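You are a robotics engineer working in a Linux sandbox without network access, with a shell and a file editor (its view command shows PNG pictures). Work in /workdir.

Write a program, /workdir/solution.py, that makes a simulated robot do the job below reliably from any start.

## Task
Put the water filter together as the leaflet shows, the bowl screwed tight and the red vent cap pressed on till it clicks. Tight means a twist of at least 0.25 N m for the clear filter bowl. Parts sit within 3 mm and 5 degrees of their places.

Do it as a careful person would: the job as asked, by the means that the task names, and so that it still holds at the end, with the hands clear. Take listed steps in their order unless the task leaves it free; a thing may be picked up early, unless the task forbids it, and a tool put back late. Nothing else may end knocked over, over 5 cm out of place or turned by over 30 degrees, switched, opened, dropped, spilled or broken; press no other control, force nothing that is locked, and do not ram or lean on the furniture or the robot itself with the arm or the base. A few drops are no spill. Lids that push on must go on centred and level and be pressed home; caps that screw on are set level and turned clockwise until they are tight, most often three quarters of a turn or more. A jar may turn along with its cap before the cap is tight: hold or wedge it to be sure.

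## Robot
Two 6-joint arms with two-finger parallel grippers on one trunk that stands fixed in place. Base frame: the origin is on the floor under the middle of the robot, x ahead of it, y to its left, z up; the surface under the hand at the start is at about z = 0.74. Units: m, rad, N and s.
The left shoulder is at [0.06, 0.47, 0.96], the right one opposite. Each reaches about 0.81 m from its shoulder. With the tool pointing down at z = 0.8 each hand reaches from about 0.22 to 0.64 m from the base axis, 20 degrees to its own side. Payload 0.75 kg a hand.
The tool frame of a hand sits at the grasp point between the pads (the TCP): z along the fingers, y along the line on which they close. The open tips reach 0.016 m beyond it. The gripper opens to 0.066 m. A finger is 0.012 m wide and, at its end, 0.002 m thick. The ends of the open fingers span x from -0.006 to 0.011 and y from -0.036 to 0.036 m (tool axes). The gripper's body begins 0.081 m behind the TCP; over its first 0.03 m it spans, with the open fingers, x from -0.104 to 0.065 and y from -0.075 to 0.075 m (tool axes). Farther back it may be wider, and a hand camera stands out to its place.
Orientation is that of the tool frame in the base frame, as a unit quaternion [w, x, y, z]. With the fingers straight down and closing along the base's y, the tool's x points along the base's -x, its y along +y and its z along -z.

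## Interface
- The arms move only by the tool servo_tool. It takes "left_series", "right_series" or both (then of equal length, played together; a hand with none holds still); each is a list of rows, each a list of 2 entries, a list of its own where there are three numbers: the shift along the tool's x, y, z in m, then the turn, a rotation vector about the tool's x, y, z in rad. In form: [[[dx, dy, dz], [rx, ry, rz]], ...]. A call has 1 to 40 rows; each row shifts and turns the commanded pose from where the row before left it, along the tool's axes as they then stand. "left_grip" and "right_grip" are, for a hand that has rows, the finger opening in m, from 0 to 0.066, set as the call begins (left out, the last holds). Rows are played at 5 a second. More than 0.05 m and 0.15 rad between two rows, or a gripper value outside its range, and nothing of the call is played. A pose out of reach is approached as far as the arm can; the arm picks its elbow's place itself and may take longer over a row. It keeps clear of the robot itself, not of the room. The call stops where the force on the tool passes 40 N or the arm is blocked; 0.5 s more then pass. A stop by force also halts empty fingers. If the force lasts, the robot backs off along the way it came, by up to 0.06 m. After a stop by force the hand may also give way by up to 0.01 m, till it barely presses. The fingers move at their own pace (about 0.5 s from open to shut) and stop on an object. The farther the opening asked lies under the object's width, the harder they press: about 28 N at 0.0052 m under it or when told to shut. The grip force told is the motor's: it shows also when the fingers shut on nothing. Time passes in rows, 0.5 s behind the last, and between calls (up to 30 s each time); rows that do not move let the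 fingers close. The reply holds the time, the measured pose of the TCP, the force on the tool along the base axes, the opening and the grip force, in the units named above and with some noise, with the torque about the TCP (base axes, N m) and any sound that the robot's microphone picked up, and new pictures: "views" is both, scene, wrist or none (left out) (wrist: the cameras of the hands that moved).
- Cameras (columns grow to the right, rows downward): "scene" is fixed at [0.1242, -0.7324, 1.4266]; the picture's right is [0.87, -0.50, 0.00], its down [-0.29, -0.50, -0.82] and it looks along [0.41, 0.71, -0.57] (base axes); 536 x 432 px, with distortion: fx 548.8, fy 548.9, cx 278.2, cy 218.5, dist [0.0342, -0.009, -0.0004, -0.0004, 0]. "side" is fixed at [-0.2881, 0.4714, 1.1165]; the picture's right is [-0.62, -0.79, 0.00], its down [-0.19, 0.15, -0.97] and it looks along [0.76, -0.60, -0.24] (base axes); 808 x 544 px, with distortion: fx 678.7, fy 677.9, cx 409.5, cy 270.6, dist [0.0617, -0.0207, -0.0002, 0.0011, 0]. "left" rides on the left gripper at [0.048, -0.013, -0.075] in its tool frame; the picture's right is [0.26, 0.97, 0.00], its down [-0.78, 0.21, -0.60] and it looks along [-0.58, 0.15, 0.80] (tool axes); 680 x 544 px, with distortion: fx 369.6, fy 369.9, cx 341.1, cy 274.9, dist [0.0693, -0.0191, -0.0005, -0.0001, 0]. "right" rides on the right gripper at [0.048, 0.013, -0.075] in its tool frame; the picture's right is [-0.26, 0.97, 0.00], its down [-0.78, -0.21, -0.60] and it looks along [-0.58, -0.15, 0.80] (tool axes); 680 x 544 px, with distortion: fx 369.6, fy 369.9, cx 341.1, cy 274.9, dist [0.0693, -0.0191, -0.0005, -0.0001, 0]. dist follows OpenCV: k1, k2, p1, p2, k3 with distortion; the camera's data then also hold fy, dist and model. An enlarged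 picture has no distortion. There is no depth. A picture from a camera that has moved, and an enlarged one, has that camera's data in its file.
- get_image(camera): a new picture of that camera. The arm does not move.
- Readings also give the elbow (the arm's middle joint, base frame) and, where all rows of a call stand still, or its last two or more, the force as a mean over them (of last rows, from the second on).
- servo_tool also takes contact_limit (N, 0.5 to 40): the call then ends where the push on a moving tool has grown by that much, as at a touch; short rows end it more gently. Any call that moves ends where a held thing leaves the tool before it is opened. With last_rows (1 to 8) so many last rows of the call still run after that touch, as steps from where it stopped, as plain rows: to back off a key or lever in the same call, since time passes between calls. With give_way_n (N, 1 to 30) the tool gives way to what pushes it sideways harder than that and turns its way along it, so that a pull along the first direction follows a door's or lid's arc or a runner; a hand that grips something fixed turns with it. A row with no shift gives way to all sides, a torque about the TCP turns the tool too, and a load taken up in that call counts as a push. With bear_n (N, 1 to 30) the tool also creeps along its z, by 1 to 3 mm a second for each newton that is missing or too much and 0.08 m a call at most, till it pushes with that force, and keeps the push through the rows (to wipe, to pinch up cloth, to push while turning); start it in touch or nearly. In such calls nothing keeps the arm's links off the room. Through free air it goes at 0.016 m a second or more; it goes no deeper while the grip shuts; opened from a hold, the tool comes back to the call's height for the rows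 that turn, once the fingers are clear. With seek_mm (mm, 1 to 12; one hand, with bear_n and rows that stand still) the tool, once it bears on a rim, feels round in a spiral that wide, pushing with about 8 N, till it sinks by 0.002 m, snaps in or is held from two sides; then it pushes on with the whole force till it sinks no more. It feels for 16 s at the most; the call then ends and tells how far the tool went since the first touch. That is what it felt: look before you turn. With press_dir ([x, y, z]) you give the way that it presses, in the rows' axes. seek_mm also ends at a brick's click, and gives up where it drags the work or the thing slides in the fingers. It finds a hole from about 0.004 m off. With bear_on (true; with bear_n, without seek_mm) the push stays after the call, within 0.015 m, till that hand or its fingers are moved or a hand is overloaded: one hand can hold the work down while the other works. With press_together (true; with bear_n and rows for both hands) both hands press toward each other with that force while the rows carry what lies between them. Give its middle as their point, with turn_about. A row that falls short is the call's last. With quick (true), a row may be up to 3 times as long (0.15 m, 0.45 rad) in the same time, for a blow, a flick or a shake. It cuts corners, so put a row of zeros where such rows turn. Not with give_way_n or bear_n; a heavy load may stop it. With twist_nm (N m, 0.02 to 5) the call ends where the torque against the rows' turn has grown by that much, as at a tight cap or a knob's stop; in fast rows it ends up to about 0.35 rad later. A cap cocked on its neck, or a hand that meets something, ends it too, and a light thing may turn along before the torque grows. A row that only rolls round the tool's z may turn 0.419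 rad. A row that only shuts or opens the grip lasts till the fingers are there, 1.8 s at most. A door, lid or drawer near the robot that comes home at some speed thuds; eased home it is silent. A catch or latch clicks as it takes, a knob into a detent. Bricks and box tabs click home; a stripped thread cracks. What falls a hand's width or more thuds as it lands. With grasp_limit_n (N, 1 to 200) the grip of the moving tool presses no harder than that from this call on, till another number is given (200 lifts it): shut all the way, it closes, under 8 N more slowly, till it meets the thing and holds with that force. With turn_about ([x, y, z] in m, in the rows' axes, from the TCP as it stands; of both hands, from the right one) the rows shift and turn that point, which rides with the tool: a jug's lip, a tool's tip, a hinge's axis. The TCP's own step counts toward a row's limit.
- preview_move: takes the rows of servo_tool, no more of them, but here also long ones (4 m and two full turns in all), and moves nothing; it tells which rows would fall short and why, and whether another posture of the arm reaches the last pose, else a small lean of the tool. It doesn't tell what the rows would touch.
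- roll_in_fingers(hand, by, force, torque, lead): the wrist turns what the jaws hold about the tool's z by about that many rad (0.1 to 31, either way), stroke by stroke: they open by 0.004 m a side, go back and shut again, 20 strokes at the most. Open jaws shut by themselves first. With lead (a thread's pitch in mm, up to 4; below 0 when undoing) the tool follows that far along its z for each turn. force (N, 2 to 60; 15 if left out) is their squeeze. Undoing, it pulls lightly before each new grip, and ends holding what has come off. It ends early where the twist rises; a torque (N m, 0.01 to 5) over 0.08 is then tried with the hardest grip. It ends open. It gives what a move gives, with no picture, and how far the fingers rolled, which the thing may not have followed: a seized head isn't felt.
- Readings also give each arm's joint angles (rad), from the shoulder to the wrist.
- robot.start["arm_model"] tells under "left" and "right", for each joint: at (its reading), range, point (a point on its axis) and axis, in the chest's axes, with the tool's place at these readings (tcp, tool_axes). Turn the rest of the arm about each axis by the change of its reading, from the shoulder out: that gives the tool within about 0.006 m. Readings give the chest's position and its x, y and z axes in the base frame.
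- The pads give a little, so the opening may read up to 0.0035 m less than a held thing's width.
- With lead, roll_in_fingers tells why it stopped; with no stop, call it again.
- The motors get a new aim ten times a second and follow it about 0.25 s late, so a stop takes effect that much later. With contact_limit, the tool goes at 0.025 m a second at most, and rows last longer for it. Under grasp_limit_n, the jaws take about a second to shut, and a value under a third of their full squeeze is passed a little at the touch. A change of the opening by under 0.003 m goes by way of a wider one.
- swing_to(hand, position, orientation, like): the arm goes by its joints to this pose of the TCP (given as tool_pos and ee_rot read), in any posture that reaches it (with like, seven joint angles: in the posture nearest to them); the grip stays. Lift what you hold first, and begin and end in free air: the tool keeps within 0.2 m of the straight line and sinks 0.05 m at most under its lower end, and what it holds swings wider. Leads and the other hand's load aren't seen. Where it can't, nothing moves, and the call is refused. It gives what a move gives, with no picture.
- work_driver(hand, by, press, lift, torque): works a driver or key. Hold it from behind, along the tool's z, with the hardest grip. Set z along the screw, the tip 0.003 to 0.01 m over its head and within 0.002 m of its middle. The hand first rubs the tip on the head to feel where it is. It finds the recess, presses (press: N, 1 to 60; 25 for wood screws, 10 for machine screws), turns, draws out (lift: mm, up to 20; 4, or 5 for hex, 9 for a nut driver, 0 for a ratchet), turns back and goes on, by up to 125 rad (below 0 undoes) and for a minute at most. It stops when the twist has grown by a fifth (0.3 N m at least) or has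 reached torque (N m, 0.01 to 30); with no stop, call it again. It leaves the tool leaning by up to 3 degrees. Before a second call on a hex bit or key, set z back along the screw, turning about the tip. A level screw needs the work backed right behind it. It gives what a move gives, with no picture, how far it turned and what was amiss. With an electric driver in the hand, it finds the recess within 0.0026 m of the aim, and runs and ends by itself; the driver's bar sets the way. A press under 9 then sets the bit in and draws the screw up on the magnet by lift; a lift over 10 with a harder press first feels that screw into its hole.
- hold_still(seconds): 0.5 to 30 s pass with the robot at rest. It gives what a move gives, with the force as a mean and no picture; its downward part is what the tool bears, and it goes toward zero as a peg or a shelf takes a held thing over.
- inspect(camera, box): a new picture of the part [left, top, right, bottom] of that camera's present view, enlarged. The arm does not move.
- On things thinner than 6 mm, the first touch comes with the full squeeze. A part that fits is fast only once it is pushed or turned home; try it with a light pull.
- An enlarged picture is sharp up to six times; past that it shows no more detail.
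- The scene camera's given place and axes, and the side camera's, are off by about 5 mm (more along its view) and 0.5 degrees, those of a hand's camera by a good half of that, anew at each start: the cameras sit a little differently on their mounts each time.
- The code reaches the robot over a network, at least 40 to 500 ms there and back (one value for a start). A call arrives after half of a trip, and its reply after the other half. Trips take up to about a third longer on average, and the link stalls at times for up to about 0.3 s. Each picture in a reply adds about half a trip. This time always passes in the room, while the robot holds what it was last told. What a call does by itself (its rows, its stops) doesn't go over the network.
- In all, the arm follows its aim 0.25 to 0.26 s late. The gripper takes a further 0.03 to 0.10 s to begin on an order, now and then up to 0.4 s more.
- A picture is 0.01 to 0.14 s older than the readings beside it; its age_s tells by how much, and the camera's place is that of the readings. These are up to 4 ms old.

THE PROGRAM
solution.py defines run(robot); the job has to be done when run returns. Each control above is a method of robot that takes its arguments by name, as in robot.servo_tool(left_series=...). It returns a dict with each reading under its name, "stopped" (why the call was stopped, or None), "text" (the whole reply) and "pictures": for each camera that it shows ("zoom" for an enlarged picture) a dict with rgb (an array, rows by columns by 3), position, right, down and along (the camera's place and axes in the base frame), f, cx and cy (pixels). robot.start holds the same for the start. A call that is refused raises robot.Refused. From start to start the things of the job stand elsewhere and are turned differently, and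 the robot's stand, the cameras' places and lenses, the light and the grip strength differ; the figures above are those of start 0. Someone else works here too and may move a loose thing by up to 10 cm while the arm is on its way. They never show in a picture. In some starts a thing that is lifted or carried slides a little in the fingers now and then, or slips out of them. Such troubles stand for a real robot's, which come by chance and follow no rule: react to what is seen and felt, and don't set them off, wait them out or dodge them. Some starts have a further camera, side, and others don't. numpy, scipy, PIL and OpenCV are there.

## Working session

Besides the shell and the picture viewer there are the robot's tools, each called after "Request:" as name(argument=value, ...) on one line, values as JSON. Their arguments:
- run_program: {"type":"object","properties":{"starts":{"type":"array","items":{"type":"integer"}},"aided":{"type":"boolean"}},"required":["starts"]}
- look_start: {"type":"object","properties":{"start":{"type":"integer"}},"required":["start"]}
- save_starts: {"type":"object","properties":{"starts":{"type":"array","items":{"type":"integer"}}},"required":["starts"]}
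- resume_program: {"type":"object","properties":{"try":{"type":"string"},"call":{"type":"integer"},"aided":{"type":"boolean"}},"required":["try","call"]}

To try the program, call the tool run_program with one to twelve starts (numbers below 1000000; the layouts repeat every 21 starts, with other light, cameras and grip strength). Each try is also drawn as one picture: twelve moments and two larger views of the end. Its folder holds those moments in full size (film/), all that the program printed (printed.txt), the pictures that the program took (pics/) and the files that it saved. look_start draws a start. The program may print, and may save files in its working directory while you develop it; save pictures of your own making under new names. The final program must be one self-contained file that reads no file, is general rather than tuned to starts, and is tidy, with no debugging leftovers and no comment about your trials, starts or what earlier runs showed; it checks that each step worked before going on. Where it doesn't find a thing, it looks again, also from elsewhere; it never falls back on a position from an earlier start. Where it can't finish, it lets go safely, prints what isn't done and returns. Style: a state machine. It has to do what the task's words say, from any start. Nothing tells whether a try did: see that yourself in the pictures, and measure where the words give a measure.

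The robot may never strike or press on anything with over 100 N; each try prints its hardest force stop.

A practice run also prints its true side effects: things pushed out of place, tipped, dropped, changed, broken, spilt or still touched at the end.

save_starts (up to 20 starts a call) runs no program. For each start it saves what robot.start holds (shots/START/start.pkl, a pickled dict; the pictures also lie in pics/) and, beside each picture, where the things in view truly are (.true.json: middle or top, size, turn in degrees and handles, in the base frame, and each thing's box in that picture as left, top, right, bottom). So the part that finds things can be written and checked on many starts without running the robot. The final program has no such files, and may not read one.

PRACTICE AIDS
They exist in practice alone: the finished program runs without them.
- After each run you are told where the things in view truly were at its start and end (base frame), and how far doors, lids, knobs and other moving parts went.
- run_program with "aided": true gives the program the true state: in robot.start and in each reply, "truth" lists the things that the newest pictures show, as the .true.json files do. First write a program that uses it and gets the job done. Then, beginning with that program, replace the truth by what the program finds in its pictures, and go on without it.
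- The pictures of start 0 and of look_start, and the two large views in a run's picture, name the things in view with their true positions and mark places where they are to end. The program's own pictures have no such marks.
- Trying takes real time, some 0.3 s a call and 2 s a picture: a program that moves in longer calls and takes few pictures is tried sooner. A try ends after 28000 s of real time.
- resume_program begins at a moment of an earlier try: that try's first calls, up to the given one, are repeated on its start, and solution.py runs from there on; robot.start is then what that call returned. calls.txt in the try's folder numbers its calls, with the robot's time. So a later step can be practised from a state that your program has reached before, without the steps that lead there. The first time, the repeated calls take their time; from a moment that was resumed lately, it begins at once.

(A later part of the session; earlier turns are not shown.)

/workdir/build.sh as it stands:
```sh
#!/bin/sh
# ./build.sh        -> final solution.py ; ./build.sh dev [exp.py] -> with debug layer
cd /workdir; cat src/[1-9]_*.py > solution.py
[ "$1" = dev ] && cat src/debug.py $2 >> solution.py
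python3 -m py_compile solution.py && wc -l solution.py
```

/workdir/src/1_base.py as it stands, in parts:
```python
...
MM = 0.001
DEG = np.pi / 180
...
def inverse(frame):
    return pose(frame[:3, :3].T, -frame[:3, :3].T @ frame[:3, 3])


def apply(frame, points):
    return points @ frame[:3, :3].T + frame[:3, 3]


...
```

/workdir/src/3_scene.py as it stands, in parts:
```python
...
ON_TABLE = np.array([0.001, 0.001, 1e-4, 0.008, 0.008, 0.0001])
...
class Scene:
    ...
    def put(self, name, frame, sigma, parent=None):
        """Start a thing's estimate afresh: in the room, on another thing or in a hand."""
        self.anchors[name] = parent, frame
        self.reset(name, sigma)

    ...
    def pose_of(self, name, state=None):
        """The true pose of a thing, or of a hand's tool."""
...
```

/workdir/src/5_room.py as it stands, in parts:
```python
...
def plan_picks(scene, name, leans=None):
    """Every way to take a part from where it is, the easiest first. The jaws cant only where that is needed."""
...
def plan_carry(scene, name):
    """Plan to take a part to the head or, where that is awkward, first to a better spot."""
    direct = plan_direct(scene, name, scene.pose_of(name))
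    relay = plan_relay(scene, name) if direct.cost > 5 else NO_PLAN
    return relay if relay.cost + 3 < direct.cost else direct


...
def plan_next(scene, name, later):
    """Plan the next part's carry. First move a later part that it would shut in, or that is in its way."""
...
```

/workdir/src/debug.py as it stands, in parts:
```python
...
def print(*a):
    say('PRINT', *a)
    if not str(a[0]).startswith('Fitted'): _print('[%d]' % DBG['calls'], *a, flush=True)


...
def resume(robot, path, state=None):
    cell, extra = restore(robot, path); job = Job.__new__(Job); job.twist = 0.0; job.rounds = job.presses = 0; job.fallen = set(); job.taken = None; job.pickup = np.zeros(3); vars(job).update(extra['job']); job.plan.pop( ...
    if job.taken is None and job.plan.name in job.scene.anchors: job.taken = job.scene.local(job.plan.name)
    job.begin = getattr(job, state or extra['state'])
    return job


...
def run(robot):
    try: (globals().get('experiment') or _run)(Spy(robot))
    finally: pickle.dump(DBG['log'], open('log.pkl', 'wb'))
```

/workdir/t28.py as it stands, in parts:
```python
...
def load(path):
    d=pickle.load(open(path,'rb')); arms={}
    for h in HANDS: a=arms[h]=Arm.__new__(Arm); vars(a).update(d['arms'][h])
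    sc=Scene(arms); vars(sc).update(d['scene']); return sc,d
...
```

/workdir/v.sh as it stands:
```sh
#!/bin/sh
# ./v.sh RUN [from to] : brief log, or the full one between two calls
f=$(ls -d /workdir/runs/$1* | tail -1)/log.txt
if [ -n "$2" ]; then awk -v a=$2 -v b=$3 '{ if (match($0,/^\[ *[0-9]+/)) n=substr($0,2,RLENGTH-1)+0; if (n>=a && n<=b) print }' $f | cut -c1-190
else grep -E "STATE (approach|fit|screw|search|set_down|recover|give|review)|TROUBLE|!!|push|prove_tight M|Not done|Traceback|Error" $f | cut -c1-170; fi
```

Request:
run_program(starts=[5001,5003,5007,5012,5014,5017], aided=true)

```text
start 5001: the program ran to its end; ended at 436 s after 130 calls; force stops 0; side effects: none; picture: runs/058_start5001/film.png
truly, at the start (base frame, m): black seal ring middle [0.495, -0.262, 0.744], turned -175.0 degrees; yellow softener cartridge middle [0.342, 0.0, 0.764], turned 80.0 degrees; green carbon cartridge middle [0.459, 0.038, 0.756], turned -147.0 degrees; clear filter bowl middle [0.558, -0.144, 0.799], turned 142.0 degrees; red vent cap middle [0.565, 0.143, 0.748], turned 162.0 degrees
truly, at the end (base frame, m): black seal ring middle [0.495, -0.262, 0.744], turned -175.0 degrees; yellow softener cartridge middle [0.379, -0.099, 0.764], turned -146.0 degrees; green carbon cartridge middle [0.459, 0.038, 0.756], turned -147.0 degrees; clear filter bowl middle [0.558, -0.144, 0.799], turned 142.0 degrees; red vent cap middle [0.468, 0.005, 0.748], turned -73.0 degrees
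[26] let go yellow aimed [444. -73. 774.] tilt 90
[62] RESULT yellow done true(0) [379. -99. 764.] tilt 0 yaw -146.0
[86] let go cap aimed [450. -33. 773.] tilt 90
[94] Setback: no hand can get at the red vent cap.
[98] Setback: no hand can get at the red vent cap.
[102] Setback: no hand can get at the red vent cap.
[106] Setback: no hand can get at the red vent cap.
[110] Setback: no hand can get at the red vent cap.
[114] Setback: no hand can get at the red vent cap.
[118] Setback: no hand can get at the red vent cap.
[122] Setback: no hand can get at the red vent cap.
[126] Not done: red vent cap, black seal ring, yellow softener cartridge, green carbon cartridge, clear filter bowl.
[130] RESULT cap GAVE UP true(0) [468.   5. 748.] tilt 0 yaw -73.0

start 5003: the program ran to its end; ended at 709 s after 265 calls; force stops 0; side effects: none; picture: runs/058_start5003/film.png
truly, at the start (base frame, m): black seal ring middle [0.409, 0.059, 0.744], turned -46.0 degrees; yellow softener cartridge middle [0.425, -0.219, 0.764], turned -5.0 degrees; green carbon cartridge middle [0.624, 0.151, 0.756], turned 133.0 degrees; clear filter bowl middle [0.505, -0.314, 0.799], turned 102.0 degrees; red vent cap middle [0.464, 0.242, 0.748], turned -8.0 degrees
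truly, at the end (base frame, m): black seal ring middle [0.409, 0.059, 0.744], turned -46.0 degrees; yellow softener cartridge middle [0.319, 0.143, 0.764], turned 69.0 degrees; green carbon cartridge middle [0.321, -0.16, 0.756], turned 106.0 degrees; clear filter bowl middle [0.443, -0.197, 0.799], turned 128.0 degrees; red vent cap middle [0.402, -0.096, 0.748], turned 96.0 degrees; leaflet middle [0.729, -0.138, 0.873], turned -97.0 degrees
[27] let go yellow aimed [ 542. -171.  774.] tilt 90
[64] RESULT yellow done true(0) [319. 143. 764.] tilt 0 yaw 69.0
[87] let go cap aimed [459. -24. 761.] tilt 90
[151] RESULT cap done true(0) [402. -96. 748.] tilt 0 yaw 96.0
[173] let go green aimed [545.  52. 774.] tilt 90
[210] RESULT green done true(0) [ 321. -160.  756.] tilt 0 yaw 106.0
[230] let go bowl aimed [ 506. -176.  781.] tilt 90
[265] RESULT bowl done true(0) [ 443. -197.  799.] tilt 0 yaw 128.0

start 5007: the program ran to its end; ended at 441 s after 165 calls; force stops 0; side effects: filter bowl is still touched; picture: runs/058_start5007/film.png
truly, at the start (base frame, m): black seal ring middle [0.466, 0.269, 0.744], turned 147.0 degrees; yellow softener cartridge middle [0.463, -0.109, 0.764], turned -14.0 degrees; green carbon cartridge middle [0.489, 0.136, 0.756], turned -143.0 degrees; clear filter bowl middle [0.557, -0.158, 0.799], turned 166.0 degrees; red vent cap middle [0.639, 0.316, 0.748], turned 33.0 degrees
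truly, at the end (base frame, m): black seal ring middle [0.466, 0.269, 0.744], turned 147.0 degrees; yellow softener cartridge middle [0.57, -0.073, 0.764], turned -48.0 degrees; green carbon cartridge middle [0.444, -0.08, 0.756], turned 6.0 degrees; clear filter bowl middle [0.557, -0.157, 0.828], turned 166.0 degrees; red vent cap middle [0.424, 0.06, 0.748], turned -39.0 degrees; leaflet middle [0.817, 0.03, 0.873], turned -91.0 degrees
[26] let go yellow aimed [568. -69. 776.] tilt 0
[38] RESULT yellow done true(0) [570. -73. 764.] tilt 0 yaw -48.0
[57] let go cap aimed [497.  71. 761.] tilt 90
[93] RESULT cap done true(0) [424.  60. 748.] tilt 0 yaw -39.0
[112] let go green aimed [595. 156. 786.] tilt 90
[145] RESULT green done true(0) [444. -80. 756.] tilt 0 yaw 6.0
[165] RESULT bowl skipped true(0) [ 557. -157.  828.] tilt 0 yaw 166.0

start 5012: the program ran to its end; ended at 753 s after 256 calls; force stops 0; side effects: none; picture: runs/058_start5012/film.png
truly, at the start (base frame, m): black seal ring middle [0.358, -0.038, 0.744], turned 62.0 degrees; yellow softener cartridge middle [0.469, 0.087, 0.764], turned 117.0 degrees; green carbon cartridge middle [0.681, 0.184, 0.756], turned 126.0 degrees; clear filter bowl middle [0.401, -0.265, 0.799], turned 39.0 degrees; red vent cap middle [0.47, 0.287, 0.748], turned -17.0 degrees; leaflet middle [0.671, -0.114, 0.873], turned -97.0 degrees
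truly, at the end (base frame, m): black seal ring middle [0.355, -0.035, 0.744], turned 60.0 degrees; yellow softener cartridge middle [0.465, 0.12, 0.764], turned 97.0 degrees; green carbon cartridge middle [0.34, 0.16, 0.756], turned 134.0 degrees; clear filter bowl middle [0.463, -0.198, 0.799], turned 52.0 degrees; red vent cap middle [0.403, -0.144, 0.748], turned -130.0 degrees; leaflet middle [0.671, -0.114, 0.873], turned -97.0 degrees
[26] let go yellow aimed [443. -49. 774.] tilt 90
[64] RESULT yellow done true(0) [465. 120. 764.] tilt 0 yaw 97.0
[71] Setback: the red vent cap is not where it was.
[95] let go cap aimed [452. -66. 761.] tilt 90
[137] RESULT cap done true(0) [ 404. -141.  748.] tilt 0 yaw -128.0
[156] let go green aimed [480.  20. 774.] tilt 90
[194] RESULT green done true(0) [340. 160. 756.] tilt 0 yaw 134.0
[220] let go bowl aimed [ 420. -109.  781.] tilt 90
[256] RESULT bowl done true(0) [ 463. -198.  799.] tilt 0 yaw 52.0

start 5014: the program ran to its end; ended at 443 s after 125 calls; force stops 0; side effects: none; picture: runs/058_start5014/film.png
truly, at the start (base frame, m): black seal ring middle [0.461, 0.327, 0.744], turned -18.0 degrees; yellow softener cartridge middle [0.427, -0.107, 0.764], turned 137.0 degrees; green carbon cartridge middle [0.468, 0.158, 0.756], turned 179.0 degrees; clear filter bowl middle [0.432, 0.074, 0.799], turned -21.0 degrees; red vent cap middle [0.496, 0.227, 0.748], turned -68.0 degrees
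truly, at the end (base frame, m): black seal ring middle [0.461, 0.327, 0.744], turned -18.0 degrees; yellow softener cartridge middle [0.363, -0.106, 0.764], turned 158.0 degrees; green carbon cartridge middle [0.468, 0.158, 0.756], turned 179.0 degrees; clear filter bowl middle [0.432, 0.074, 0.799], turned -21.0 degrees; red vent cap middle [0.504, 0.13, 0.748], turned -75.0 degrees
[27] let go yellow aimed [440.  26. 776.] tilt 0
[59] RESULT yellow done true(0) [ 363. -106.  764.] tilt 0 yaw 158.0
[81] let go cap aimed [496. 144. 772.] tilt 0
[89] Setback: no hand can get at the red vent cap.
[93] Setback: no hand can get at the red vent cap.
[97] Setback: no hand can get at the red vent cap.
[101] Setback: no hand can get at the red vent cap.
[105] Setback: no hand can get at the red vent cap.
[109] Setback: no hand can get at the red vent cap.
[113] Setback: no hand can get at the red vent cap.
[117] Setback: no hand can get at the red vent cap.
[121] Not done: red vent cap, black seal ring, yellow softener cartridge, green carbon cartridge, clear filter bowl.
[125] RESULT cap GAVE UP true(0) [504. 130. 748.] tilt 0 yaw -75.0

start 5017: the program ran to its end; ended at 873 s after 302 calls; force stops 0; side effects: none; picture: runs/058_start5017/film.png
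truly, at the start (base frame, m): black seal ring middle [0.313, 0.008, 0.744], turned 14.0 degrees; yellow softener cartridge middle [0.355, -0.157, 0.764], turned -163.0 degrees; green carbon cartridge middle [0.596, 0.152, 0.756], turned -69.0 degrees; clear filter bowl middle [0.518, -0.168, 0.799], turned 165.0 degrees; red vent cap middle [0.618, 0.291, 0.748], turned 16.0 degrees
truly, at the end (base frame, m): black seal ring middle [0.313, 0.008, 0.744], turned 14.0 degrees; yellow softener cartridge middle [0.383, 0.118, 0.764], turned -170.0 degrees; green carbon cartridge middle [0.32, -0.138, 0.756], turned -157.0 degrees; clear filter bowl middle [0.46, -0.158, 0.799], turned -175.0 degrees; red vent cap middle [0.396, -0.068, 0.748], turned 57.0 degrees; leaflet middle [0.785, 0.037, 0.873], turned -100.0 degrees
[28] let go yellow aimed [439.  63. 774.] tilt 90
[67] RESULT yellow done true(0) [383. 118. 764.] tilt 0 yaw -170.0
[75] Setback: the red vent cap is not where it was.
[99] let go cap aimed [493. 119. 761.] tilt 90
[164] RESULT cap done true(0) [400. -63. 748.] tilt 0 yaw 57.0
[187] let go green aimed [435. -41. 774.] tilt 90
[224] RESULT green done true(0) [ 320. -138.  756.] tilt 0 yaw -157.0
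[251] let go bowl aimed [487. -70. 781.] tilt 90
[264] Setback: the clear filter bowl is not where it was.
[302] RESULT bowl done true(0) [ 460. -158.  799.] tilt 0 yaw -175.0
```

```bash
cd /workdir; cat > tmp/t.py <<'EOF'
from t28 import *
for f in ('runs/058_start5001/keep_094_choose.pkl','runs/058_start5014/keep_089_choose.pkl'):
    sc,d=load(f); t=time.time(); p=plan_next(sc,'cap',['ring','yellow','green','bowl']); print(p.name,round(p.cost,1),p.hand,p.cant/DEG,None if p.rest is None else p.rest[:3,3],time.time()-t)
    if p.name!='cap':
        sc.put(p.name,p.rest,ON_TABLE); p=plan_carry(sc,'cap'); print('  then',p.name,round(p.cost,1),p.hand,p.cant/DEG)
EOF
OMP_NUM_THREADS=1 PYTHONPATH=. python3 tmp/t.py; grep -h "STATE approach" runs/058*/log.txt | grep -v "cant 0" | cut -c1-130; grep -h "TROUBLE\|!!" runs/058*/log.txt | grep -v "no hand" | cut -c1-150
```

```text
[ 34 102.3] STATE approach yellow right cost 2.8 cant -24 lean -40 side 1 az 115 49 spot (array([ 0.38, -0.1 ,  0.74]), 0)
[ 35 100.4] STATE approach yellow right cost 3.6 cant 24 lean 50 side 1 az -1 261 spot (array([0.32, 0.14, 0.74]), 0)
[181 476.2] STATE approach green left cost 2.2 cant -24 lean 50 side 1 az 7 104 spot (array([ 0.32, -0.16,  0.74]), 0)
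[ 65 183.2] STATE approach cap left cost 3.3 cant 12 lean -40 side 1 az -159 -48 spot (array([0.42, 0.06, 0.74]), 0)
[120 321.4] STATE approach green left cost 7.0 cant -12 lean 35 side 1 az -61 -55 spot (array([ 0.44, -0.08,  0.74]), 0)
[ 34 103.7] STATE approach yellow left cost 3.5 cant 24 lean 50 side 1 az -87 116 spot (array([0.46, 0.12, 0.74]), 0)
[164 477.9] STATE approach green left cost 8.5 cant -24 lean -40 side 1 az 86 -62 spot (array([0.34, 0.16, 0.74]), 0)
[ 36 102.5] STATE approach yellow right cost 2.8 cant -24 lean 50 side 1 az 95 234 spot (array([0.38, 0.12, 0.74]), 0)
[195 548.2] STATE approach green left cost 3.2 cant -24 lean 50 side 1 az -23 98 spot (array([ 0.32, -0.14,  0.74]), 0)
[152 409.9]    !! servo_tool ["right hand out of reach, approached as far as the arm can: row 8 (row 8: the arm can't take that pose from thi"]
[ 71 204.5] TROUBLE in approach the red vent cap is not where it was
[ 75 212.5] TROUBLE in approach the red vent cap is not where it was
[264 770.8] TROUBLE in approach the clear filter bowl is not where it was
Traceback (most recent call last):
  File "/workdir/tmp/t.py", line 1, in <module>
    from t28 import *
  File "/workdir/t28.py", line 1, in <module>
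    from dev import *
  File "/workdir/dev.py", line 1, in <module>
    import json,pickle,glob,cv2,numpy as np
ModuleNotFoundError: No module named 'cv2'
```

```bash
cd /workdir && cp tmp/t.py t37.py && OMP_NUM_THREADS=1 python3 t37.py; ./v.sh 058_start5017 251 266 | cut -c1-150 | grep -v "obs \(cap\|green\|yellow\|ring\)" | tail -42
```

```text
yellow 0.2 right 0.0 [0.34 0.06 0.74] 46.518195390701294
  then cap 11.1 right -12.0
green 0.6 left 0.0 [0.38 0.2  0.74] 33.526941537857056
  then cap 10.5 left -12.0
[255 729.6]      obs head right ok sup 0.75 n 53 sur 0.3 d(mm) [-0.2  0.  -0.1] rot 0.0
[255 729.6]      obs head left ok sup 0.89 n 70 sur 0.5 d(mm) [-0.2 -0.1 -0.1] rot 0.0
[255 729.6]      obs head side ok sup 0.94 n 75 sur 0.3 d(mm) [-0.1 -0.1  0.1] rot 0.0
[255 729.6]    recognise bowl True cpu 4.5
[255 729.6]      obs bowl scene NO sup 0.18 n 6 sur 0.5 d(mm) [ 0.5  0.3 -0.5] rot 0.1
[255 729.6]      obs bowl right NO sup 0.23 n 5 sur 0.3 d(mm) [ 0.5 -0.3 -1. ] rot 0.2
[255 729.6]      obs bowl left ok sup 0.82 n 50 sur 0.5 d(mm) [0.  0.  0.5] rot 0.1
[255 729.6]      obs bowl side ok sup 0.82 n 55 sur 0.8 d(mm) [-0.3 -0.2  0.3] rot 0.3
[255 729.6]      obs bowl scene NO sup 0.18 n 6 sur 0.5 d(mm) [ 0.5  0.3 -0.5] rot 0.1
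[255 729.6]      obs bowl right NO sup 0.23 n 5 sur 0.3 d(mm) [ 0.5 -0.3 -1. ] rot 0.2
[255 729.6]      obs bowl left ok sup 0.82 n 50 sur 0.5 d(mm) [0.  0.  0.5] rot 0.1
[255 729.6]      obs bowl side ok sup 0.82 n 54 sur 0.7 d(mm) [-0.3  0.1  0.1] rot 0.2
[255 729.6]   >> bowl est [486.9  14.5 758.6] tilt 92.8 foot-head [-26.7 -93.9  21.4] | true(255) [491. -71. 770.] tilt 90 yaw 7.0
[255 729.6]   >> ring est [313.6   7.1 743.9] tilt 0.0 foot-head [-207.2  -42.5   -0.1] | true(255) [313.   8. 744.] tilt 0 yaw 14.0
[255 729.6]   >> yellow est [383.2 118.2 764. ] tilt 0.0 foot-head [-137.6   68.6   -0.1] | true(255) [383. 118. 764.] tilt 0 yaw -170.0
[255 729.6]   >> green est [ 320.6 -139.1  756. ] tilt 0.0 foot-head [-200.2 -188.7   -0.1] | true(255) [ 320. -138.  756.] tilt 0 yaw -157.0
[255 729.6]   >> cap est [397.  -68.8 748.5] tilt 0.0 foot-head [-123.8 -118.4   -0.1] | true(255) [396. -68. 748.] tilt 0 yaw 57.0
[255 729.6] missing [] cpu 8.1
[255 729.6] STATE choose None None 
[255 729.6] cpu 0.0
[255 729.6] STATE examine_fallen None None 
[259 729.6]    recognise bowl True cpu 13.0
[259 729.6]      obs bowl scene* ok sup 0.87 n 91 sur 1.0 d(mm) [-0.6  0.2  0.3] rot 0.1
[259 729.6]      obs bowl right* ok sup 0.80 n 126 sur 1.1 d(mm) [-0.2 -0.4  0.2] rot 0.1
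[259 729.6]      obs bowl left* ok sup 0.56 n 150 sur 5.3 d(mm) [ 1.7  1.9 -2.5] rot 0.1
[259 729.6]      obs bowl side* ok sup 0.61 n 165 sur 0.8 d(mm) [-0.  -0.1 -0.3] rot 0.0
[259 729.6]   >> bowl est [490.6 -74.9 771.6] tilt 90.4 foot-head [-37.3 -65.5  31.9] | true(259) [491. -71. 770.] tilt 90 yaw 7.0
[259 729.6] cpu 18.5
[259 729.6] STATE approach bowl right cost 2.9 cant 0 lean 60 side 1 az 96 240 spot (array([ 0.42, -0.  ,  0.74]), 0)
[260 761.8]    mv right to [ 513. -259.  888.] err [ 1.1 -2.1  0.9] deg [-0.4 -0.2 -0.2] b [0. 0. 0.] F [-2  0 -3] M [-0.11 -0.11 -0.18] op 65.9/0
[260 761.8]    travel right q [ 0.07  0.68  1.47  1.11  1.38 -2.15] op 65.9 cpu 0.1
[261 762.8]      obs head right ok sup 0.87 n 71 sur 2.4 d(mm) [0.9 0.3 0.6] rot 0.1
[261 762.8]      obs bowl right ok sup 0.65 n 69 sur 2.2 d(mm) [-1.9  1.9 -1.1] rot 1.9
[262 767.0]    mv right to [ 500. -138.  822.] err [2.3 0.6 0.6] deg [-0.3 -0.5 -0. ] b [0. 0. 0.] F [ 3  1 -2] M [ 0.07  0.   -0.08] op 65.9/0
[263 769.9]    mv right to [ 499. -138.  822.] err [ 1.4 -0.3  1.4] deg [-0.3 -0.4 -0. ] b [-1.2 -0.3 -0.3] F [0 0 0] M [-0.23 -0.07  0.02] op 65.9/0
[264 770.8]      obs head right ok sup 0.66 n 72 sur 2.4 d(mm) [ 0.9 -0.1  0.1] rot 0.1
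[264 770.8]      obs bowl right NO sup 0.50 n 52 sur 3.0 d(mm) [ 0.7  0.8 -1.9] rot 0.2
[264 770.8]      obs bowl right NO sup 0.44 n 66 sur 2.9 d(mm) [ 4.6 -5.5 -0.4] rot 20.0
[264 770.8] TROUBLE in approach the clear filter bowl is not where it was
[264 770.8] PRINT Setback: the clear filter bowl is not where it was.
[264 770.8] STATE recover bowl right 
[266 775.6]    mv right to [ 500. -139.  853.] err [ 0.4 -1.1  0.6] deg [-0.5 -0.3 -0. ] b [-1.3 -0.  -0.8] F [-2 -1 -1] M [-0.16 -0.08 -0.07] op 65.9
```

```bash
cd /workdir && cat > t37.py <<'EOF'
from t28 import *
import glob
for f in sorted(glob.glob('runs/053_start4003/keep_*_choose.pkl'))[:7]:
    sc,d=load(f); td=d['extra']['job']['to_do']; t=time.time()
    if any(o not in sc.anchors for o in td): continue
    p=plan_next(sc,td[0],td[1:]); print(f[-15:],td[0],np.round(apply(inverse(sc.pose_of('head')),sc.pose_of('cap')[:3,3])/MM),'->',p.name,round(p.cost,1),p.hand,p.cant/DEG,None if p.rest is None else p.rest[:3,3],'%.0fs'%(time.time()-t),'cap pick %.1f'%plan_picks(sc,'cap')[0].cost)
EOF
OMP_NUM_THREADS=1 python3 t37.py
```

```text
_006_choose.pkl ring [ 94. -54.  -0.] -> ring 0.8 left 0.0 None 8s cap pick 3.9
_045_choose.pkl yellow [ 94. -54.  -0.] -> cap 4.0 left 0.0 [ 0.38 -0.06  0.74] 11s cap pick 3.8
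_054_choose.pkl yellow [ 30. -75.  -0.] -> yellow 0.0 left 0.0 None 10s cap pick 9.0
_085_choose.pkl green [ 30. -75.  -0.] -> green 0.4 left 0.0 None 13s cap pick 8.2
_117_choose.pkl bowl [ 30. -75.  -0.] -> cap 8.7 left 12.0 [ 0.44 -0.04  0.74] 20s cap pick 8.4
_138_choose.pkl bowl [ 30. -75.  -0.] -> bowl 1.1 left 0.0 None 12s cap pick inf
_248_choose.pkl cap [ 30. -75.  -0.] -> None inf None 0.0 None 18s cap pick inf
```

```bash
cd /workdir && cat > e28.py <<'EOF'


def experiment(robot):
    resume(robot, KEEP).run()
EOF
(echo "KEEP='/workdir/runs/053_start4003/keep_117_choose.pkl'"; cat e28.py) > tmp/e.py; ./build.sh dev tmp/e.py
```

```text
2522 solution.py
```

Request:
resume_program(try="053_start4003", call=117, aided=true)

```text
start 4003: the program ran to its end; ended at 707 s after 185 calls; force stops 0; side effects: none; picture: runs/059_start4003/film.png
truly, at the start (base frame, m): black seal ring middle [0.422, 0.238, 0.744], turned 117.0 degrees; yellow softener cartridge middle [0.451, 0.022, 0.764], turned 160.0 degrees; green carbon cartridge middle [0.551, 0.324, 0.756], turned -21.0 degrees; clear filter bowl middle [0.582, -0.17, 0.799], turned -67.0 degrees; red vent cap middle [0.614, 0.096, 0.748], turned -173.0 degrees
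truly, at the end (base frame, m): black seal ring middle [0.519, 0.15, 0.774], turned 136.0 degrees; yellow softener cartridge middle [0.521, 0.15, 0.817], turned 174.0 degrees; green carbon cartridge middle [0.52, 0.149, 0.857], turned -61.0 degrees; clear filter bowl middle [0.52, 0.15, 0.838], turned -16.0 degrees; red vent cap middle [0.52, 0.15, 0.896], turned 136.0 degrees
[302] The filter is put together.
```

```bash
cd /workdir && mkdir -p bak/059 && cp src/*.py bak/059/; ./v.sh 059 | head -12; ./build.sh dev; python3 -c "print([(s,s%21) for s in range(6000,6030)])"
```

```text
[117 253.8] STATE approach cap left cost 8.7 cant 12 lean 40 side 1 az 5 -68 spot (array([ 0.44, -0.04,  0.74]), 0)
[125 288.9] STATE set_down cap left 
[137 307.2] STATE approach bowl right cost 1.1 cant 0 lean 20 side 1 az 29 52 spot (array([ 0.34, -0.1 ,  0.74]), 0)
[147 334.9] STATE set_down bowl right 
[159 352.3] STATE approach bowl left cost 1.1 cant 0 lean 35 side 1 az -63 -27 spot False
[178 397.9] STATE fit_bowl bowl left 
[191 432.1] STATE screw bowl left 
[268 638.6] STATE approach cap left cost 1.1 cant 0 lean 30 side 1 az -53 -35 spot False
[282 670.3] STATE fit_cap cap left 
[292 691.8]    push 5 moved [-0.7  0.6 -0.4] deg [-0.   0.3  0.4] F [0.4 0.5 6.4] M [-0.26 -0.35  0.  ]
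[293 693.4]    push 8 moved [-0.3  0.1 -0.1] deg [-0.1  0.4  0.4] F [ 2.3 -1.4  9. ] M [-0.28 -0.41  0.  ]
[294 694.9]    !! servo_tool ['heard: snap']
2517 solution.py
[(6000, 15), (6001, 16), (6002, 17), (6003, 18), (6004, 19), (6005, 20), (6006, 0), (6007, 1), (6008, 2), (6009, 3), (6010, 4), (6011, 5), (6012, 6), (6013, 7), (6014, 8), (6015, 9), (6016, 10), (6017, 11), (6018, 12), (6019, 13), (6020, 14), (6021, 15), (6022, 16), (6023, 17), (6024, 18), (6025, 19), (6026, 20), (6027, 0), (6028, 1), (6029, 2)]
```

Request:
run_program(starts=[6000,6001,6002,6003,6004,6005,6007,6009,6010,6011,6012,6013], aided=true)

```text
start 6000: the program ran to its end; ended at 605 s after 261 calls; force stops 0; side effects: none; picture: runs/060_start6000/film.png
truly, at the start (base frame, m): black seal ring middle [0.573, -0.16, 0.744], turned -58.0 degrees; yellow softener cartridge middle [0.409, -0.289, 0.764], turned 6.0 degrees; green carbon cartridge middle [0.441, 0.009, 0.756], turned -85.0 degrees; clear filter bowl middle [0.472, -0.191, 0.799], turned 100.0 degrees; red vent cap middle [0.493, 0.228, 0.748], turned -134.0 degrees
truly, at the end (base frame, m): black seal ring middle [0.52, -0.05, 0.774], turned -145.0 degrees; yellow softener cartridge middle [0.52, -0.049, 0.817], turned 51.0 degrees; green carbon cartridge middle [0.52, -0.049, 0.857], turned -71.0 degrees; clear filter bowl middle [0.52, -0.05, 0.838], turned 53.0 degrees; red vent cap middle [0.52, -0.05, 0.896], turned -153.0 degrees
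[261] The filter is put together.

start 6001: the program ran to its end; ended at 598 s after 264 calls; force stops 0; side effects: none; picture: runs/060_start6001/film.png
truly, at the start (base frame, m): black seal ring middle [0.46, 0.327, 0.744], turned -18.0 degrees; yellow softener cartridge middle [0.427, -0.107, 0.764], turned 137.0 degrees; green carbon cartridge middle [0.468, 0.158, 0.756], turned 179.0 degrees; clear filter bowl middle [0.432, 0.074, 0.799], turned -21.0 degrees; red vent cap middle [0.496, 0.227, 0.748], turned -68.0 degrees
truly, at the end (base frame, m): black seal ring middle [0.52, 0.05, 0.774], turned -85.0 degrees; yellow softener cartridge middle [0.52, 0.05, 0.817], turned 171.0 degrees; green carbon cartridge middle [0.52, 0.051, 0.857], turned -174.0 degrees; clear filter bowl middle [0.52, 0.05, 0.838], turned -2.0 degrees; red vent cap middle [0.52, 0.05, 0.896], turned -104.0 degrees
[264] The filter is put together.

start 6002: the program ran to its end; ended at 726 s after 300 calls; force stops 0; side effects: none; picture: runs/060_start6002/film.png
truly, at the start (base frame, m): black seal ring middle [0.488, -0.241, 0.744], turned 62.0 degrees; yellow softener cartridge middle [0.488, -0.122, 0.764], turned -47.0 degrees; green carbon cartridge middle [0.535, 0.265, 0.756], turned -67.0 degrees; clear filter bowl middle [0.592, -0.366, 0.799], turned 95.0 degrees; red vent cap middle [0.476, 0.079, 0.748], turned 71.0 degrees
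truly, at the end (base frame, m): black seal ring middle [0.52, -0.05, 0.774], turned 60.0 degrees; yellow softener cartridge middle [0.521, -0.05, 0.817], turned -6.0 degrees; green carbon cartridge middle [0.521, -0.05, 0.857], turned -77.0 degrees; clear filter bowl middle [0.52, -0.05, 0.838], turned 141.0 degrees; red vent cap middle [0.52, -0.05, 0.896], turned 52.0 degrees
[76] Setback: the yellow softener cartridge has slid in the fingers.
[300] The filter is put together.

start 6003: the program ran to its end; ended at 670 s after 244 calls; force stops 0; side effects: none; picture: runs/060_start6003/film.png
truly, at the start (base frame, m): black seal ring middle [0.41, 0.043, 0.744], turned 43.0 degrees; yellow softener cartridge middle [0.323, -0.183, 0.764], turned -107.0 degrees; green carbon cartridge middle [0.514, -0.129, 0.756], turned 73.0 degrees; clear filter bowl middle [0.393, -0.371, 0.799], turned -53.0 degrees; red vent cap middle [0.481, -0.33, 0.748], turned 115.0 degrees
truly, at the end (base frame, m): black seal ring middle [0.474, -0.262, 0.774], turned 22.0 degrees; yellow softener cartridge middle [0.474, -0.261, 0.817], turned -97.0 degrees; green carbon cartridge middle [0.474, -0.261, 0.857], turned 55.0 degrees; clear filter bowl middle [0.474, -0.262, 0.838], turned -6.0 degrees; red vent cap middle [0.474, -0.262, 0.896], turned 17.0 degrees
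[244] The filter is put together.

start 6004: the program ran to its end; ended at 909 s after 365 calls; force stops 0; side effects: none; picture: runs/060_start6004/film.png
truly, at the start (base frame, m): black seal ring middle [0.313, 0.008, 0.744], turned 14.0 degrees; yellow softener cartridge middle [0.355, -0.157, 0.764], turned -163.0 degrees; green carbon cartridge middle [0.596, 0.152, 0.756], turned -69.0 degrees; clear filter bowl middle [0.518, -0.168, 0.799], turned 165.0 degrees; red vent cap middle [0.618, 0.291, 0.748], turned 16.0 degrees
truly, at the end (base frame, m): black seal ring middle [0.52, 0.05, 0.774], turned -47.0 degrees; yellow softener cartridge middle [0.52, 0.049, 0.817], turned -152.0 degrees; green carbon cartridge middle [0.52, 0.049, 0.857], turned -51.0 degrees; clear filter bowl middle [0.52, 0.05, 0.838], turned 138.0 degrees; red vent cap middle [0.52, 0.05, 0.896], turned 12.0 degrees
[43] Setback: the black seal ring has slipped out of the fingers.
[159] Setback: the left hand was stopped on its way (stopped in row 12 (left hand): the held thing left the tool; the commanded pose is now the measured one).
[365] The filter is put together.

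start 6005: the program ran to its end; ended at 729 s after 293 calls; force stops 0; side effects: none; picture: runs/060_start6005/film.png
truly, at the start (base frame, m): black seal ring middle [0.363, 0.28, 0.744], turned -164.0 degrees; yellow softener cartridge middle [0.51, -0.134, 0.764], turned -72.0 degrees; green carbon cartridge middle [0.351, 0.115, 0.756], turned 62.0 degrees; clear filter bowl middle [0.318, -0.17, 0.799], turned 70.0 degrees; red vent cap middle [0.545, 0.287, 0.748], turned 36.0 degrees; leaflet middle [0.687, 0.138, 0.873], turned -89.0 degrees
truly, at the end (base frame, m): black seal ring middle [0.52, 0.049, 0.774], turned -158.0 degrees; yellow softener cartridge middle [0.52, 0.05, 0.817], turned -59.0 degrees; green carbon cartridge middle [0.52, 0.05, 0.857], turned 37.0 degrees; clear filter bowl middle [0.52, 0.05, 0.838], turned 87.0 degrees; red vent cap middle [0.52, 0.05, 0.896], turned -5.0 degrees; leaflet middle [0.687, 0.138, 0.873], turned -89.0 degrees
[11] Setback: the black seal ring is not where it was.
[60] Setback: the right hand was stopped on its way (stopped in row 10 (right hand): the held thing left the tool; the commanded pose is now the measured one).
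[293] The filter is put together.

start 6007: the program ran to its end; ended at 778 s after 313 calls; force stops 0; side effects: none; picture: runs/060_start6007/film.png
truly, at the start (base frame, m): black seal ring middle [0.425, -0.067, 0.744], turned 76.0 degrees; yellow softener cartridge middle [0.362, -0.223, 0.764], turned 169.0 degrees; green carbon cartridge middle [0.48, 0.313, 0.756], turned 60.0 degrees; clear filter bowl middle [0.584, -0.244, 0.799], turned -175.0 degrees; red vent cap middle [0.516, 0.242, 0.748], turned 163.0 degrees
truly, at the end (base frame, m): black seal ring middle [0.52, -0.05, 0.774], turned 16.0 degrees; yellow softener cartridge middle [0.521, -0.05, 0.817], turned -158.0 degrees; green carbon cartridge middle [0.52, -0.051, 0.857], turned 23.0 degrees; clear filter bowl middle [0.52, -0.05, 0.838], turned -179.0 degrees; red vent cap middle [0.52, -0.05, 0.896], turned 134.0 degrees
[35] Setback: the black seal ring is not seen in its place.
[74] Setback: the black seal ring is not where it was.
[313] The filter is put together.

start 6009: the program ran to its end; ended at 613 s after 259 calls; force stops 0; side effects: none; picture: runs/060_start6009/film.png
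truly, at the start (base frame, m): black seal ring middle [0.495, -0.262, 0.744], turned -175.0 degrees; yellow softener cartridge middle [0.342, 0.0, 0.764], turned 80.0 degrees; green carbon cartridge middle [0.459, 0.038, 0.756], turned -147.0 degrees; clear filter bowl middle [0.558, -0.144, 0.799], turned 142.0 degrees; red vent cap middle [0.565, 0.143, 0.748], turned 162.0 degrees
truly, at the end (base frame, m): black seal ring middle [0.52, -0.05, 0.774], turned -179.0 degrees; yellow softener cartridge middle [0.521, -0.05, 0.817], turned 40.0 degrees; green carbon cartridge middle [0.521, -0.05, 0.857], turned -126.0 degrees; clear filter bowl middle [0.52, -0.05, 0.838], turned 135.0 degrees; red vent cap middle [0.52, -0.05, 0.896], turned 117.0 degrees
[259] The filter is put together.

start 6010: the program ran to its end; ended at 649 s after 290 calls; force stops 0; side effects: none; picture: runs/060_start6010/film.png
truly, at the start (base frame, m): black seal ring middle [0.496, -0.176, 0.744], turned 107.0 degrees; yellow softener cartridge middle [0.396, 0.061, 0.764], turned 160.0 degrees; green carbon cartridge middle [0.373, 0.256, 0.756], turned 98.0 degrees; clear filter bowl middle [0.48, -0.282, 0.799], turned -53.0 degrees; red vent cap middle [0.451, 0.329, 0.748], turned 8.0 degrees
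truly, at the end (base frame, m): black seal ring middle [0.57, 0.001, 0.774], turned 114.0 degrees; yellow softener cartridge middle [0.57, 0.0, 0.817], turned 169.0 degrees; green carbon cartridge middle [0.57, -0.001, 0.857], turned 90.0 degrees; clear filter bowl middle [0.57, 0.0, 0.838], turned 24.0 degrees; red vent cap middle [0.57, 0.0, 0.896], turned 0.0 degrees
[115] Setback: the clear filter bowl has slid in the fingers.
[157] Setback: the bowl does not sit level on the neck.
[290] The filter is put together.

start 6011: the program ran to its end; ended at 706 s after 328 calls; force stops 0; side effects: none; picture: runs/060_start6011/film.png
truly, at the start (base frame, m): black seal ring middle [0.409, 0.059, 0.744], turned -46.0 degrees; yellow softener cartridge middle [0.425, -0.219, 0.764], turned -5.0 degrees; green carbon cartridge middle [0.624, 0.151, 0.756], turned 133.0 degrees; clear filter bowl middle [0.505, -0.314, 0.799], turned 102.0 degrees; red vent cap middle [0.464, 0.242, 0.748], turned -8.0 degrees; leaflet middle [0.729, -0.138, 0.873], turned -97.0 degrees
truly, at the end (base frame, m): black seal ring middle [0.52, -0.051, 0.774], turned -23.0 degrees; yellow softener cartridge middle [0.52, -0.049, 0.817], turned 32.0 degrees; green carbon cartridge middle [0.52, -0.05, 0.857], turned 145.0 degrees; clear filter bowl middle [0.52, -0.05, 0.838], turned 78.0 degrees; red vent cap middle [0.52, -0.05, 0.896], turned -20.0 degrees
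[68] Setback: the black seal ring does not go on.
[328] The filter is put together.

start 6012: the program ran to its end; ended at 639 s after 264 calls; force stops 0; side effects: none; picture: runs/060_start6012/film.png
truly, at the start (base frame, m): black seal ring middle [0.471, 0.038, 0.744], turned 12.0 degrees; yellow softener cartridge middle [0.483, -0.198, 0.764], turned -36.0 degrees; green carbon cartridge middle [0.61, -0.226, 0.756], turned -45.0 degrees; clear filter bowl middle [0.553, -0.32, 0.799], turned -118.0 degrees; red vent cap middle [0.51, 0.248, 0.748], turned 70.0 degrees
truly, at the end (base frame, m): black seal ring middle [0.57, -0.1, 0.774], turned -6.0 degrees; yellow softener cartridge middle [0.57, -0.099, 0.817], turned -60.0 degrees; green carbon cartridge middle [0.57, -0.099, 0.857], turned 35.0 degrees; clear filter bowl middle [0.57, -0.1, 0.838], turned -138.0 degrees; red vent cap middle [0.57, -0.1, 0.896], turned 31.0 degrees
[264] The filter is put together.

start 6013: the program ran to its end; ended at 728 s after 263 calls; force stops 0; side effects: none; picture: runs/060_start6013/film.png
truly, at the start (base frame, m): black seal ring middle [0.45, 0.196, 0.744], turned -108.0 degrees; yellow softener cartridge middle [0.365, -0.127, 0.764], turned -146.0 degrees; green carbon cartridge middle [0.526, 0.313, 0.756], turned -63.0 degrees; clear filter bowl middle [0.435, -0.005, 0.799], turned 127.0 degrees; red vent cap middle [0.487, 0.076, 0.748], turned 128.0 degrees
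truly, at the end (base frame, m): black seal ring middle [0.52, -0.05, 0.774], turned -165.0 degrees; yellow softener cartridge middle [0.521, -0.05, 0.817], turned -115.0 degrees; green carbon cartridge middle [0.52, -0.049, 0.857], turned -91.0 degrees; clear filter bowl middle [0.52, -0.05, 0.838], turned 112.0 degrees; red vent cap middle [0.52, -0.05, 0.896], turned 134.0 degrees
[263] The filter is put together.
```

```bash
cd /workdir; ./v.sh 060_start6011 22 68 | grep -E "mv|>>|STATE|TROUB" | cut -c1-175
```

```text
[ 22  72.3]    mv left to [543. -28. 823.] err [-0.9  0.4 -1.2] deg [ 0.5  0.3 -0.2] b [ 1.4 -0.9  0.6] F [-6  6 -2] M [-0.21 -0.12  0.13] op 2.3/33
[ 24  73.1]   >> ring est [521.5 -46.4 806.4] tilt 0.5 foot-head [ 0.2 -0.2 62.4] | true(24) [520. -50. 807.] tilt 0 yaw -43.0
[ 25  76.9]    mv left to [543. -28. 819.] err [-1.3  1.8 -2.8] deg [ 0.5  0.1 -0.3] b [ 1.2 -0.8  0.9] F [-4  5 -2] M [-0.19 -0.14  0.13] op 2.3/33
[ 26  79.7]    mv left to [543. -28. 820.] err [-0.8  0.7 -1.7] deg [0.4 0.3 0. ] b [ 1.3 -1.4  1.9] F [-6  6 -1] M [-0.18 -0.19  0.13] op 2.3/34
[ 27  82.3]    mv left to [543. -28. 812.] err [-0.7  1.1  1.1] deg [ 0.1  0.  -0.1] b [ 1.1 -1.1  1.8] F [-7  6  0] M [-0.17 -0.18  0.13] op 2.3/33
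[ 29  83.1]   >> ring est [521.7 -46.  797.5] tilt 0.2 foot-head [ 0.3  0.1 53.5] | true(29) [520. -50. 798.] tilt 0 yaw -43.0
[ 30  87.4]    mv left to [542. -28. 812.] err [-0.4 -0.3 -0.7] deg [ 0.3 -0.  -0.1] b [ 1.  -1.1  1.8] F [ 4 -5 -2] M [ 0.09  0.02 -0.04] op 2.3/33
[ 32  88.3]   >> ring est [520.6 -47.5 796.3] tilt 0.2 foot-head [-0.8 -1.5 52.3] | true(32) [519. -51. 797.] tilt 0 yaw -43.0
[ 33  92.5]    mv left to [542. -27. 812.] err [-1.6  0.  -0.9] deg [ 0.1  0.2 -0.1] b [ 1.1 -0.4  1.8] F [ 6 -6 -2] M [ 0.2   0.12 -0.09] op 2.3/34
[ 35  93.3]   >> ring est [520.1 -45.7 795.6] tilt 0.1 foot-head [-1.2  0.3 51.6] | true(35) [519. -50. 796.] tilt 0 yaw -43.0
[ 36  97.7]    mv left to [542. -27. 812.] err [1.  0.8 0.2] deg [ 0.2 -0.   0.1] b [ 1.3 -0.3  1.8] F [-1  2 -1] M [0.03 0.11 0.  ] op 2.3/33
[ 38  98.5]   >> ring est [523.  -45.1 796.6] tilt 0.3 foot-head [ 1.6  0.9 52.6] | true(38) [521. -49. 797.] tilt 0 yaw -43.0
[ 39 102.8]    mv left to [541. -27. 812.] err [-1.2  1.1 -0.6] deg [0.3 0.3 0.1] b [ 0.4 -0.5  1.8] F [-6  6 -2] M [-0.19 -0.19  0.13] op 2.3/33
[ 41 103.7]   >> ring est [520.  -45.  796.1] tilt 0.3 foot-head [-1.3  1.1 52.1] | true(41) [518. -49. 796.] tilt 0 yaw -43.0
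[ 42 108.1]    mv left to [542. -27. 812.] err [ 0.4 -1.4  1.9] deg [ 0.1 -0.1 -0.3] b [ 0.7 -0.7  1.8] F [ 2 -4 -1] M [-0.06 -0.26  0.08] op 2.3/33
[ 44 108.9]   >> ring est [521.5 -47.4 798.1] tilt 0.0 foot-head [ 0.1 -1.4 54.1] | true(44) [520. -51. 798.] tilt 0 yaw -43.0
[ 45 113.1]    mv left to [541. -26. 812.] err [-0.4  0.6 -1.1] deg [0.1 0.2 0. ] b [0.4 0.  1.8] F [-7  5 -1] M [-0.19 -0.17  0.17] op 2.3/33
[ 47 113.9]   >> ring est [520.7 -44.7 795.6] tilt 0.3 foot-head [-0.6  1.3 51.6] | true(47) [519. -49. 796.] tilt 0 yaw -43.0
[ 48 118.4]    mv left to [541. -27. 812.] err [ 0.2  0.1 -0.1] deg [ 0.2 -0.  -0.2] b [ 0.3 -0.2  1.8] F [-3  2 -2] M [-0.18 -0.12  0.14] op 2.3/32
[ 50 119.2]   >> ring est [521.2 -45.2 796.2] tilt 0.2 foot-head [-0.2  0.8 52.2] | true(50) [520. -49. 797.] tilt 0 yaw -43.0
[ 51 123.7]    mv left to [541. -27. 812.] err [-1.2  0.2 -0.8] deg [ 0.   0.1 -0.2] b [ 0.1 -0.2  1.8] F [-1  2 -1] M [-0.09  0.04  0.04] op 2.3/33
[ 53 124.5]   >> ring est [519.7 -45.1 795.8] tilt 0.2 foot-head [-1.6  0.8 51.8] | true(53) [518. -49. 796.] tilt 0 yaw -43.0
[ 54 129.0]    mv left to [541. -27. 812.] err [ 0.5 -0.2  2.1] deg [-0.1 -0.1 -0. ] b [ 0.4 -0.3  1.8] F [ 8 -7 -1] M [ 0.15  0.12 -0.11] op 2.3/33
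[ 56 129.9]   >> ring est [521.1 -45.7 797.9] tilt 0.1 foot-head [-0.3  0.2 53.9] | true(56) [520. -50. 798.] tilt 0 yaw -43.0
[ 57 134.2]    mv left to [541. -26. 812.] err [-1.6 -0.1 -0.1] deg [ 0.2  0.  -0. ] b [ 0.2 -0.1  1.8] F [-3  2 -1] M [-0.07  0.05  0.04] op 2.3/33
[ 59 135.0]   >> ring est [519.2 -44.9 796.4] tilt 0.2 foot-head [-2.1  1.  52.4] | true(59) [518. -49. 797.] tilt 0 yaw -43.0
[ 60 139.3]    mv left to [542. -26. 812.] err [-0.3 -1.3  2.9] deg [-0.2 -0.2 -0.3] b [0.8 0.  1.8] F [ 5 -4  0] M [ 0.    0.08 -0.02] op 2.3/33
[ 62 140.1]   >> ring est [521.3 -45.5 799.1] tilt 0.2 foot-head [-0.   0.4 55.1] | true(62) [520. -49. 799.] tilt 0 yaw -43.0
[ 63 144.3]    mv left to [541. -25. 812.] err [-0.9  0.3 -0.4] deg [0.1 0.1 0.1] b [0.4 0.3 1.8] F [ 1  0 -1] M [-0.09  0.12  0.05] op 2.3/33
[ 65 145.1]   >> ring est [520.1 -43.8 796.2] tilt 0.2 foot-head [-1.2  2.1 52.2] | true(65) [519. -48. 796.] tilt 0 yaw -43.0
[ 66 149.3]    mv left to [541. -25. 812.] err [ 0.2  0.5 -0.9] deg [-0.1 -0.   0.2] b [0.5 0.1 1.8] F [ 8 -7 -3] M [ 0.08  0.22 -0.07] op 2.3/33
[ 68 150.1]   >> ring est [521.3 -44.  795.5] tilt 0.2 foot-head [-0.1  1.8 51.6] | true(68) [520. -48. 796.] tilt 0 yaw -43.0
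[ 68 150.1] TROUBLE in fit_ring the black seal ring does not go on
[ 68 150.1] STATE recover ring left 
[ 68 150.1] STATE put_back ring left 
[ 68 150.1] STATE set_down ring left 
```

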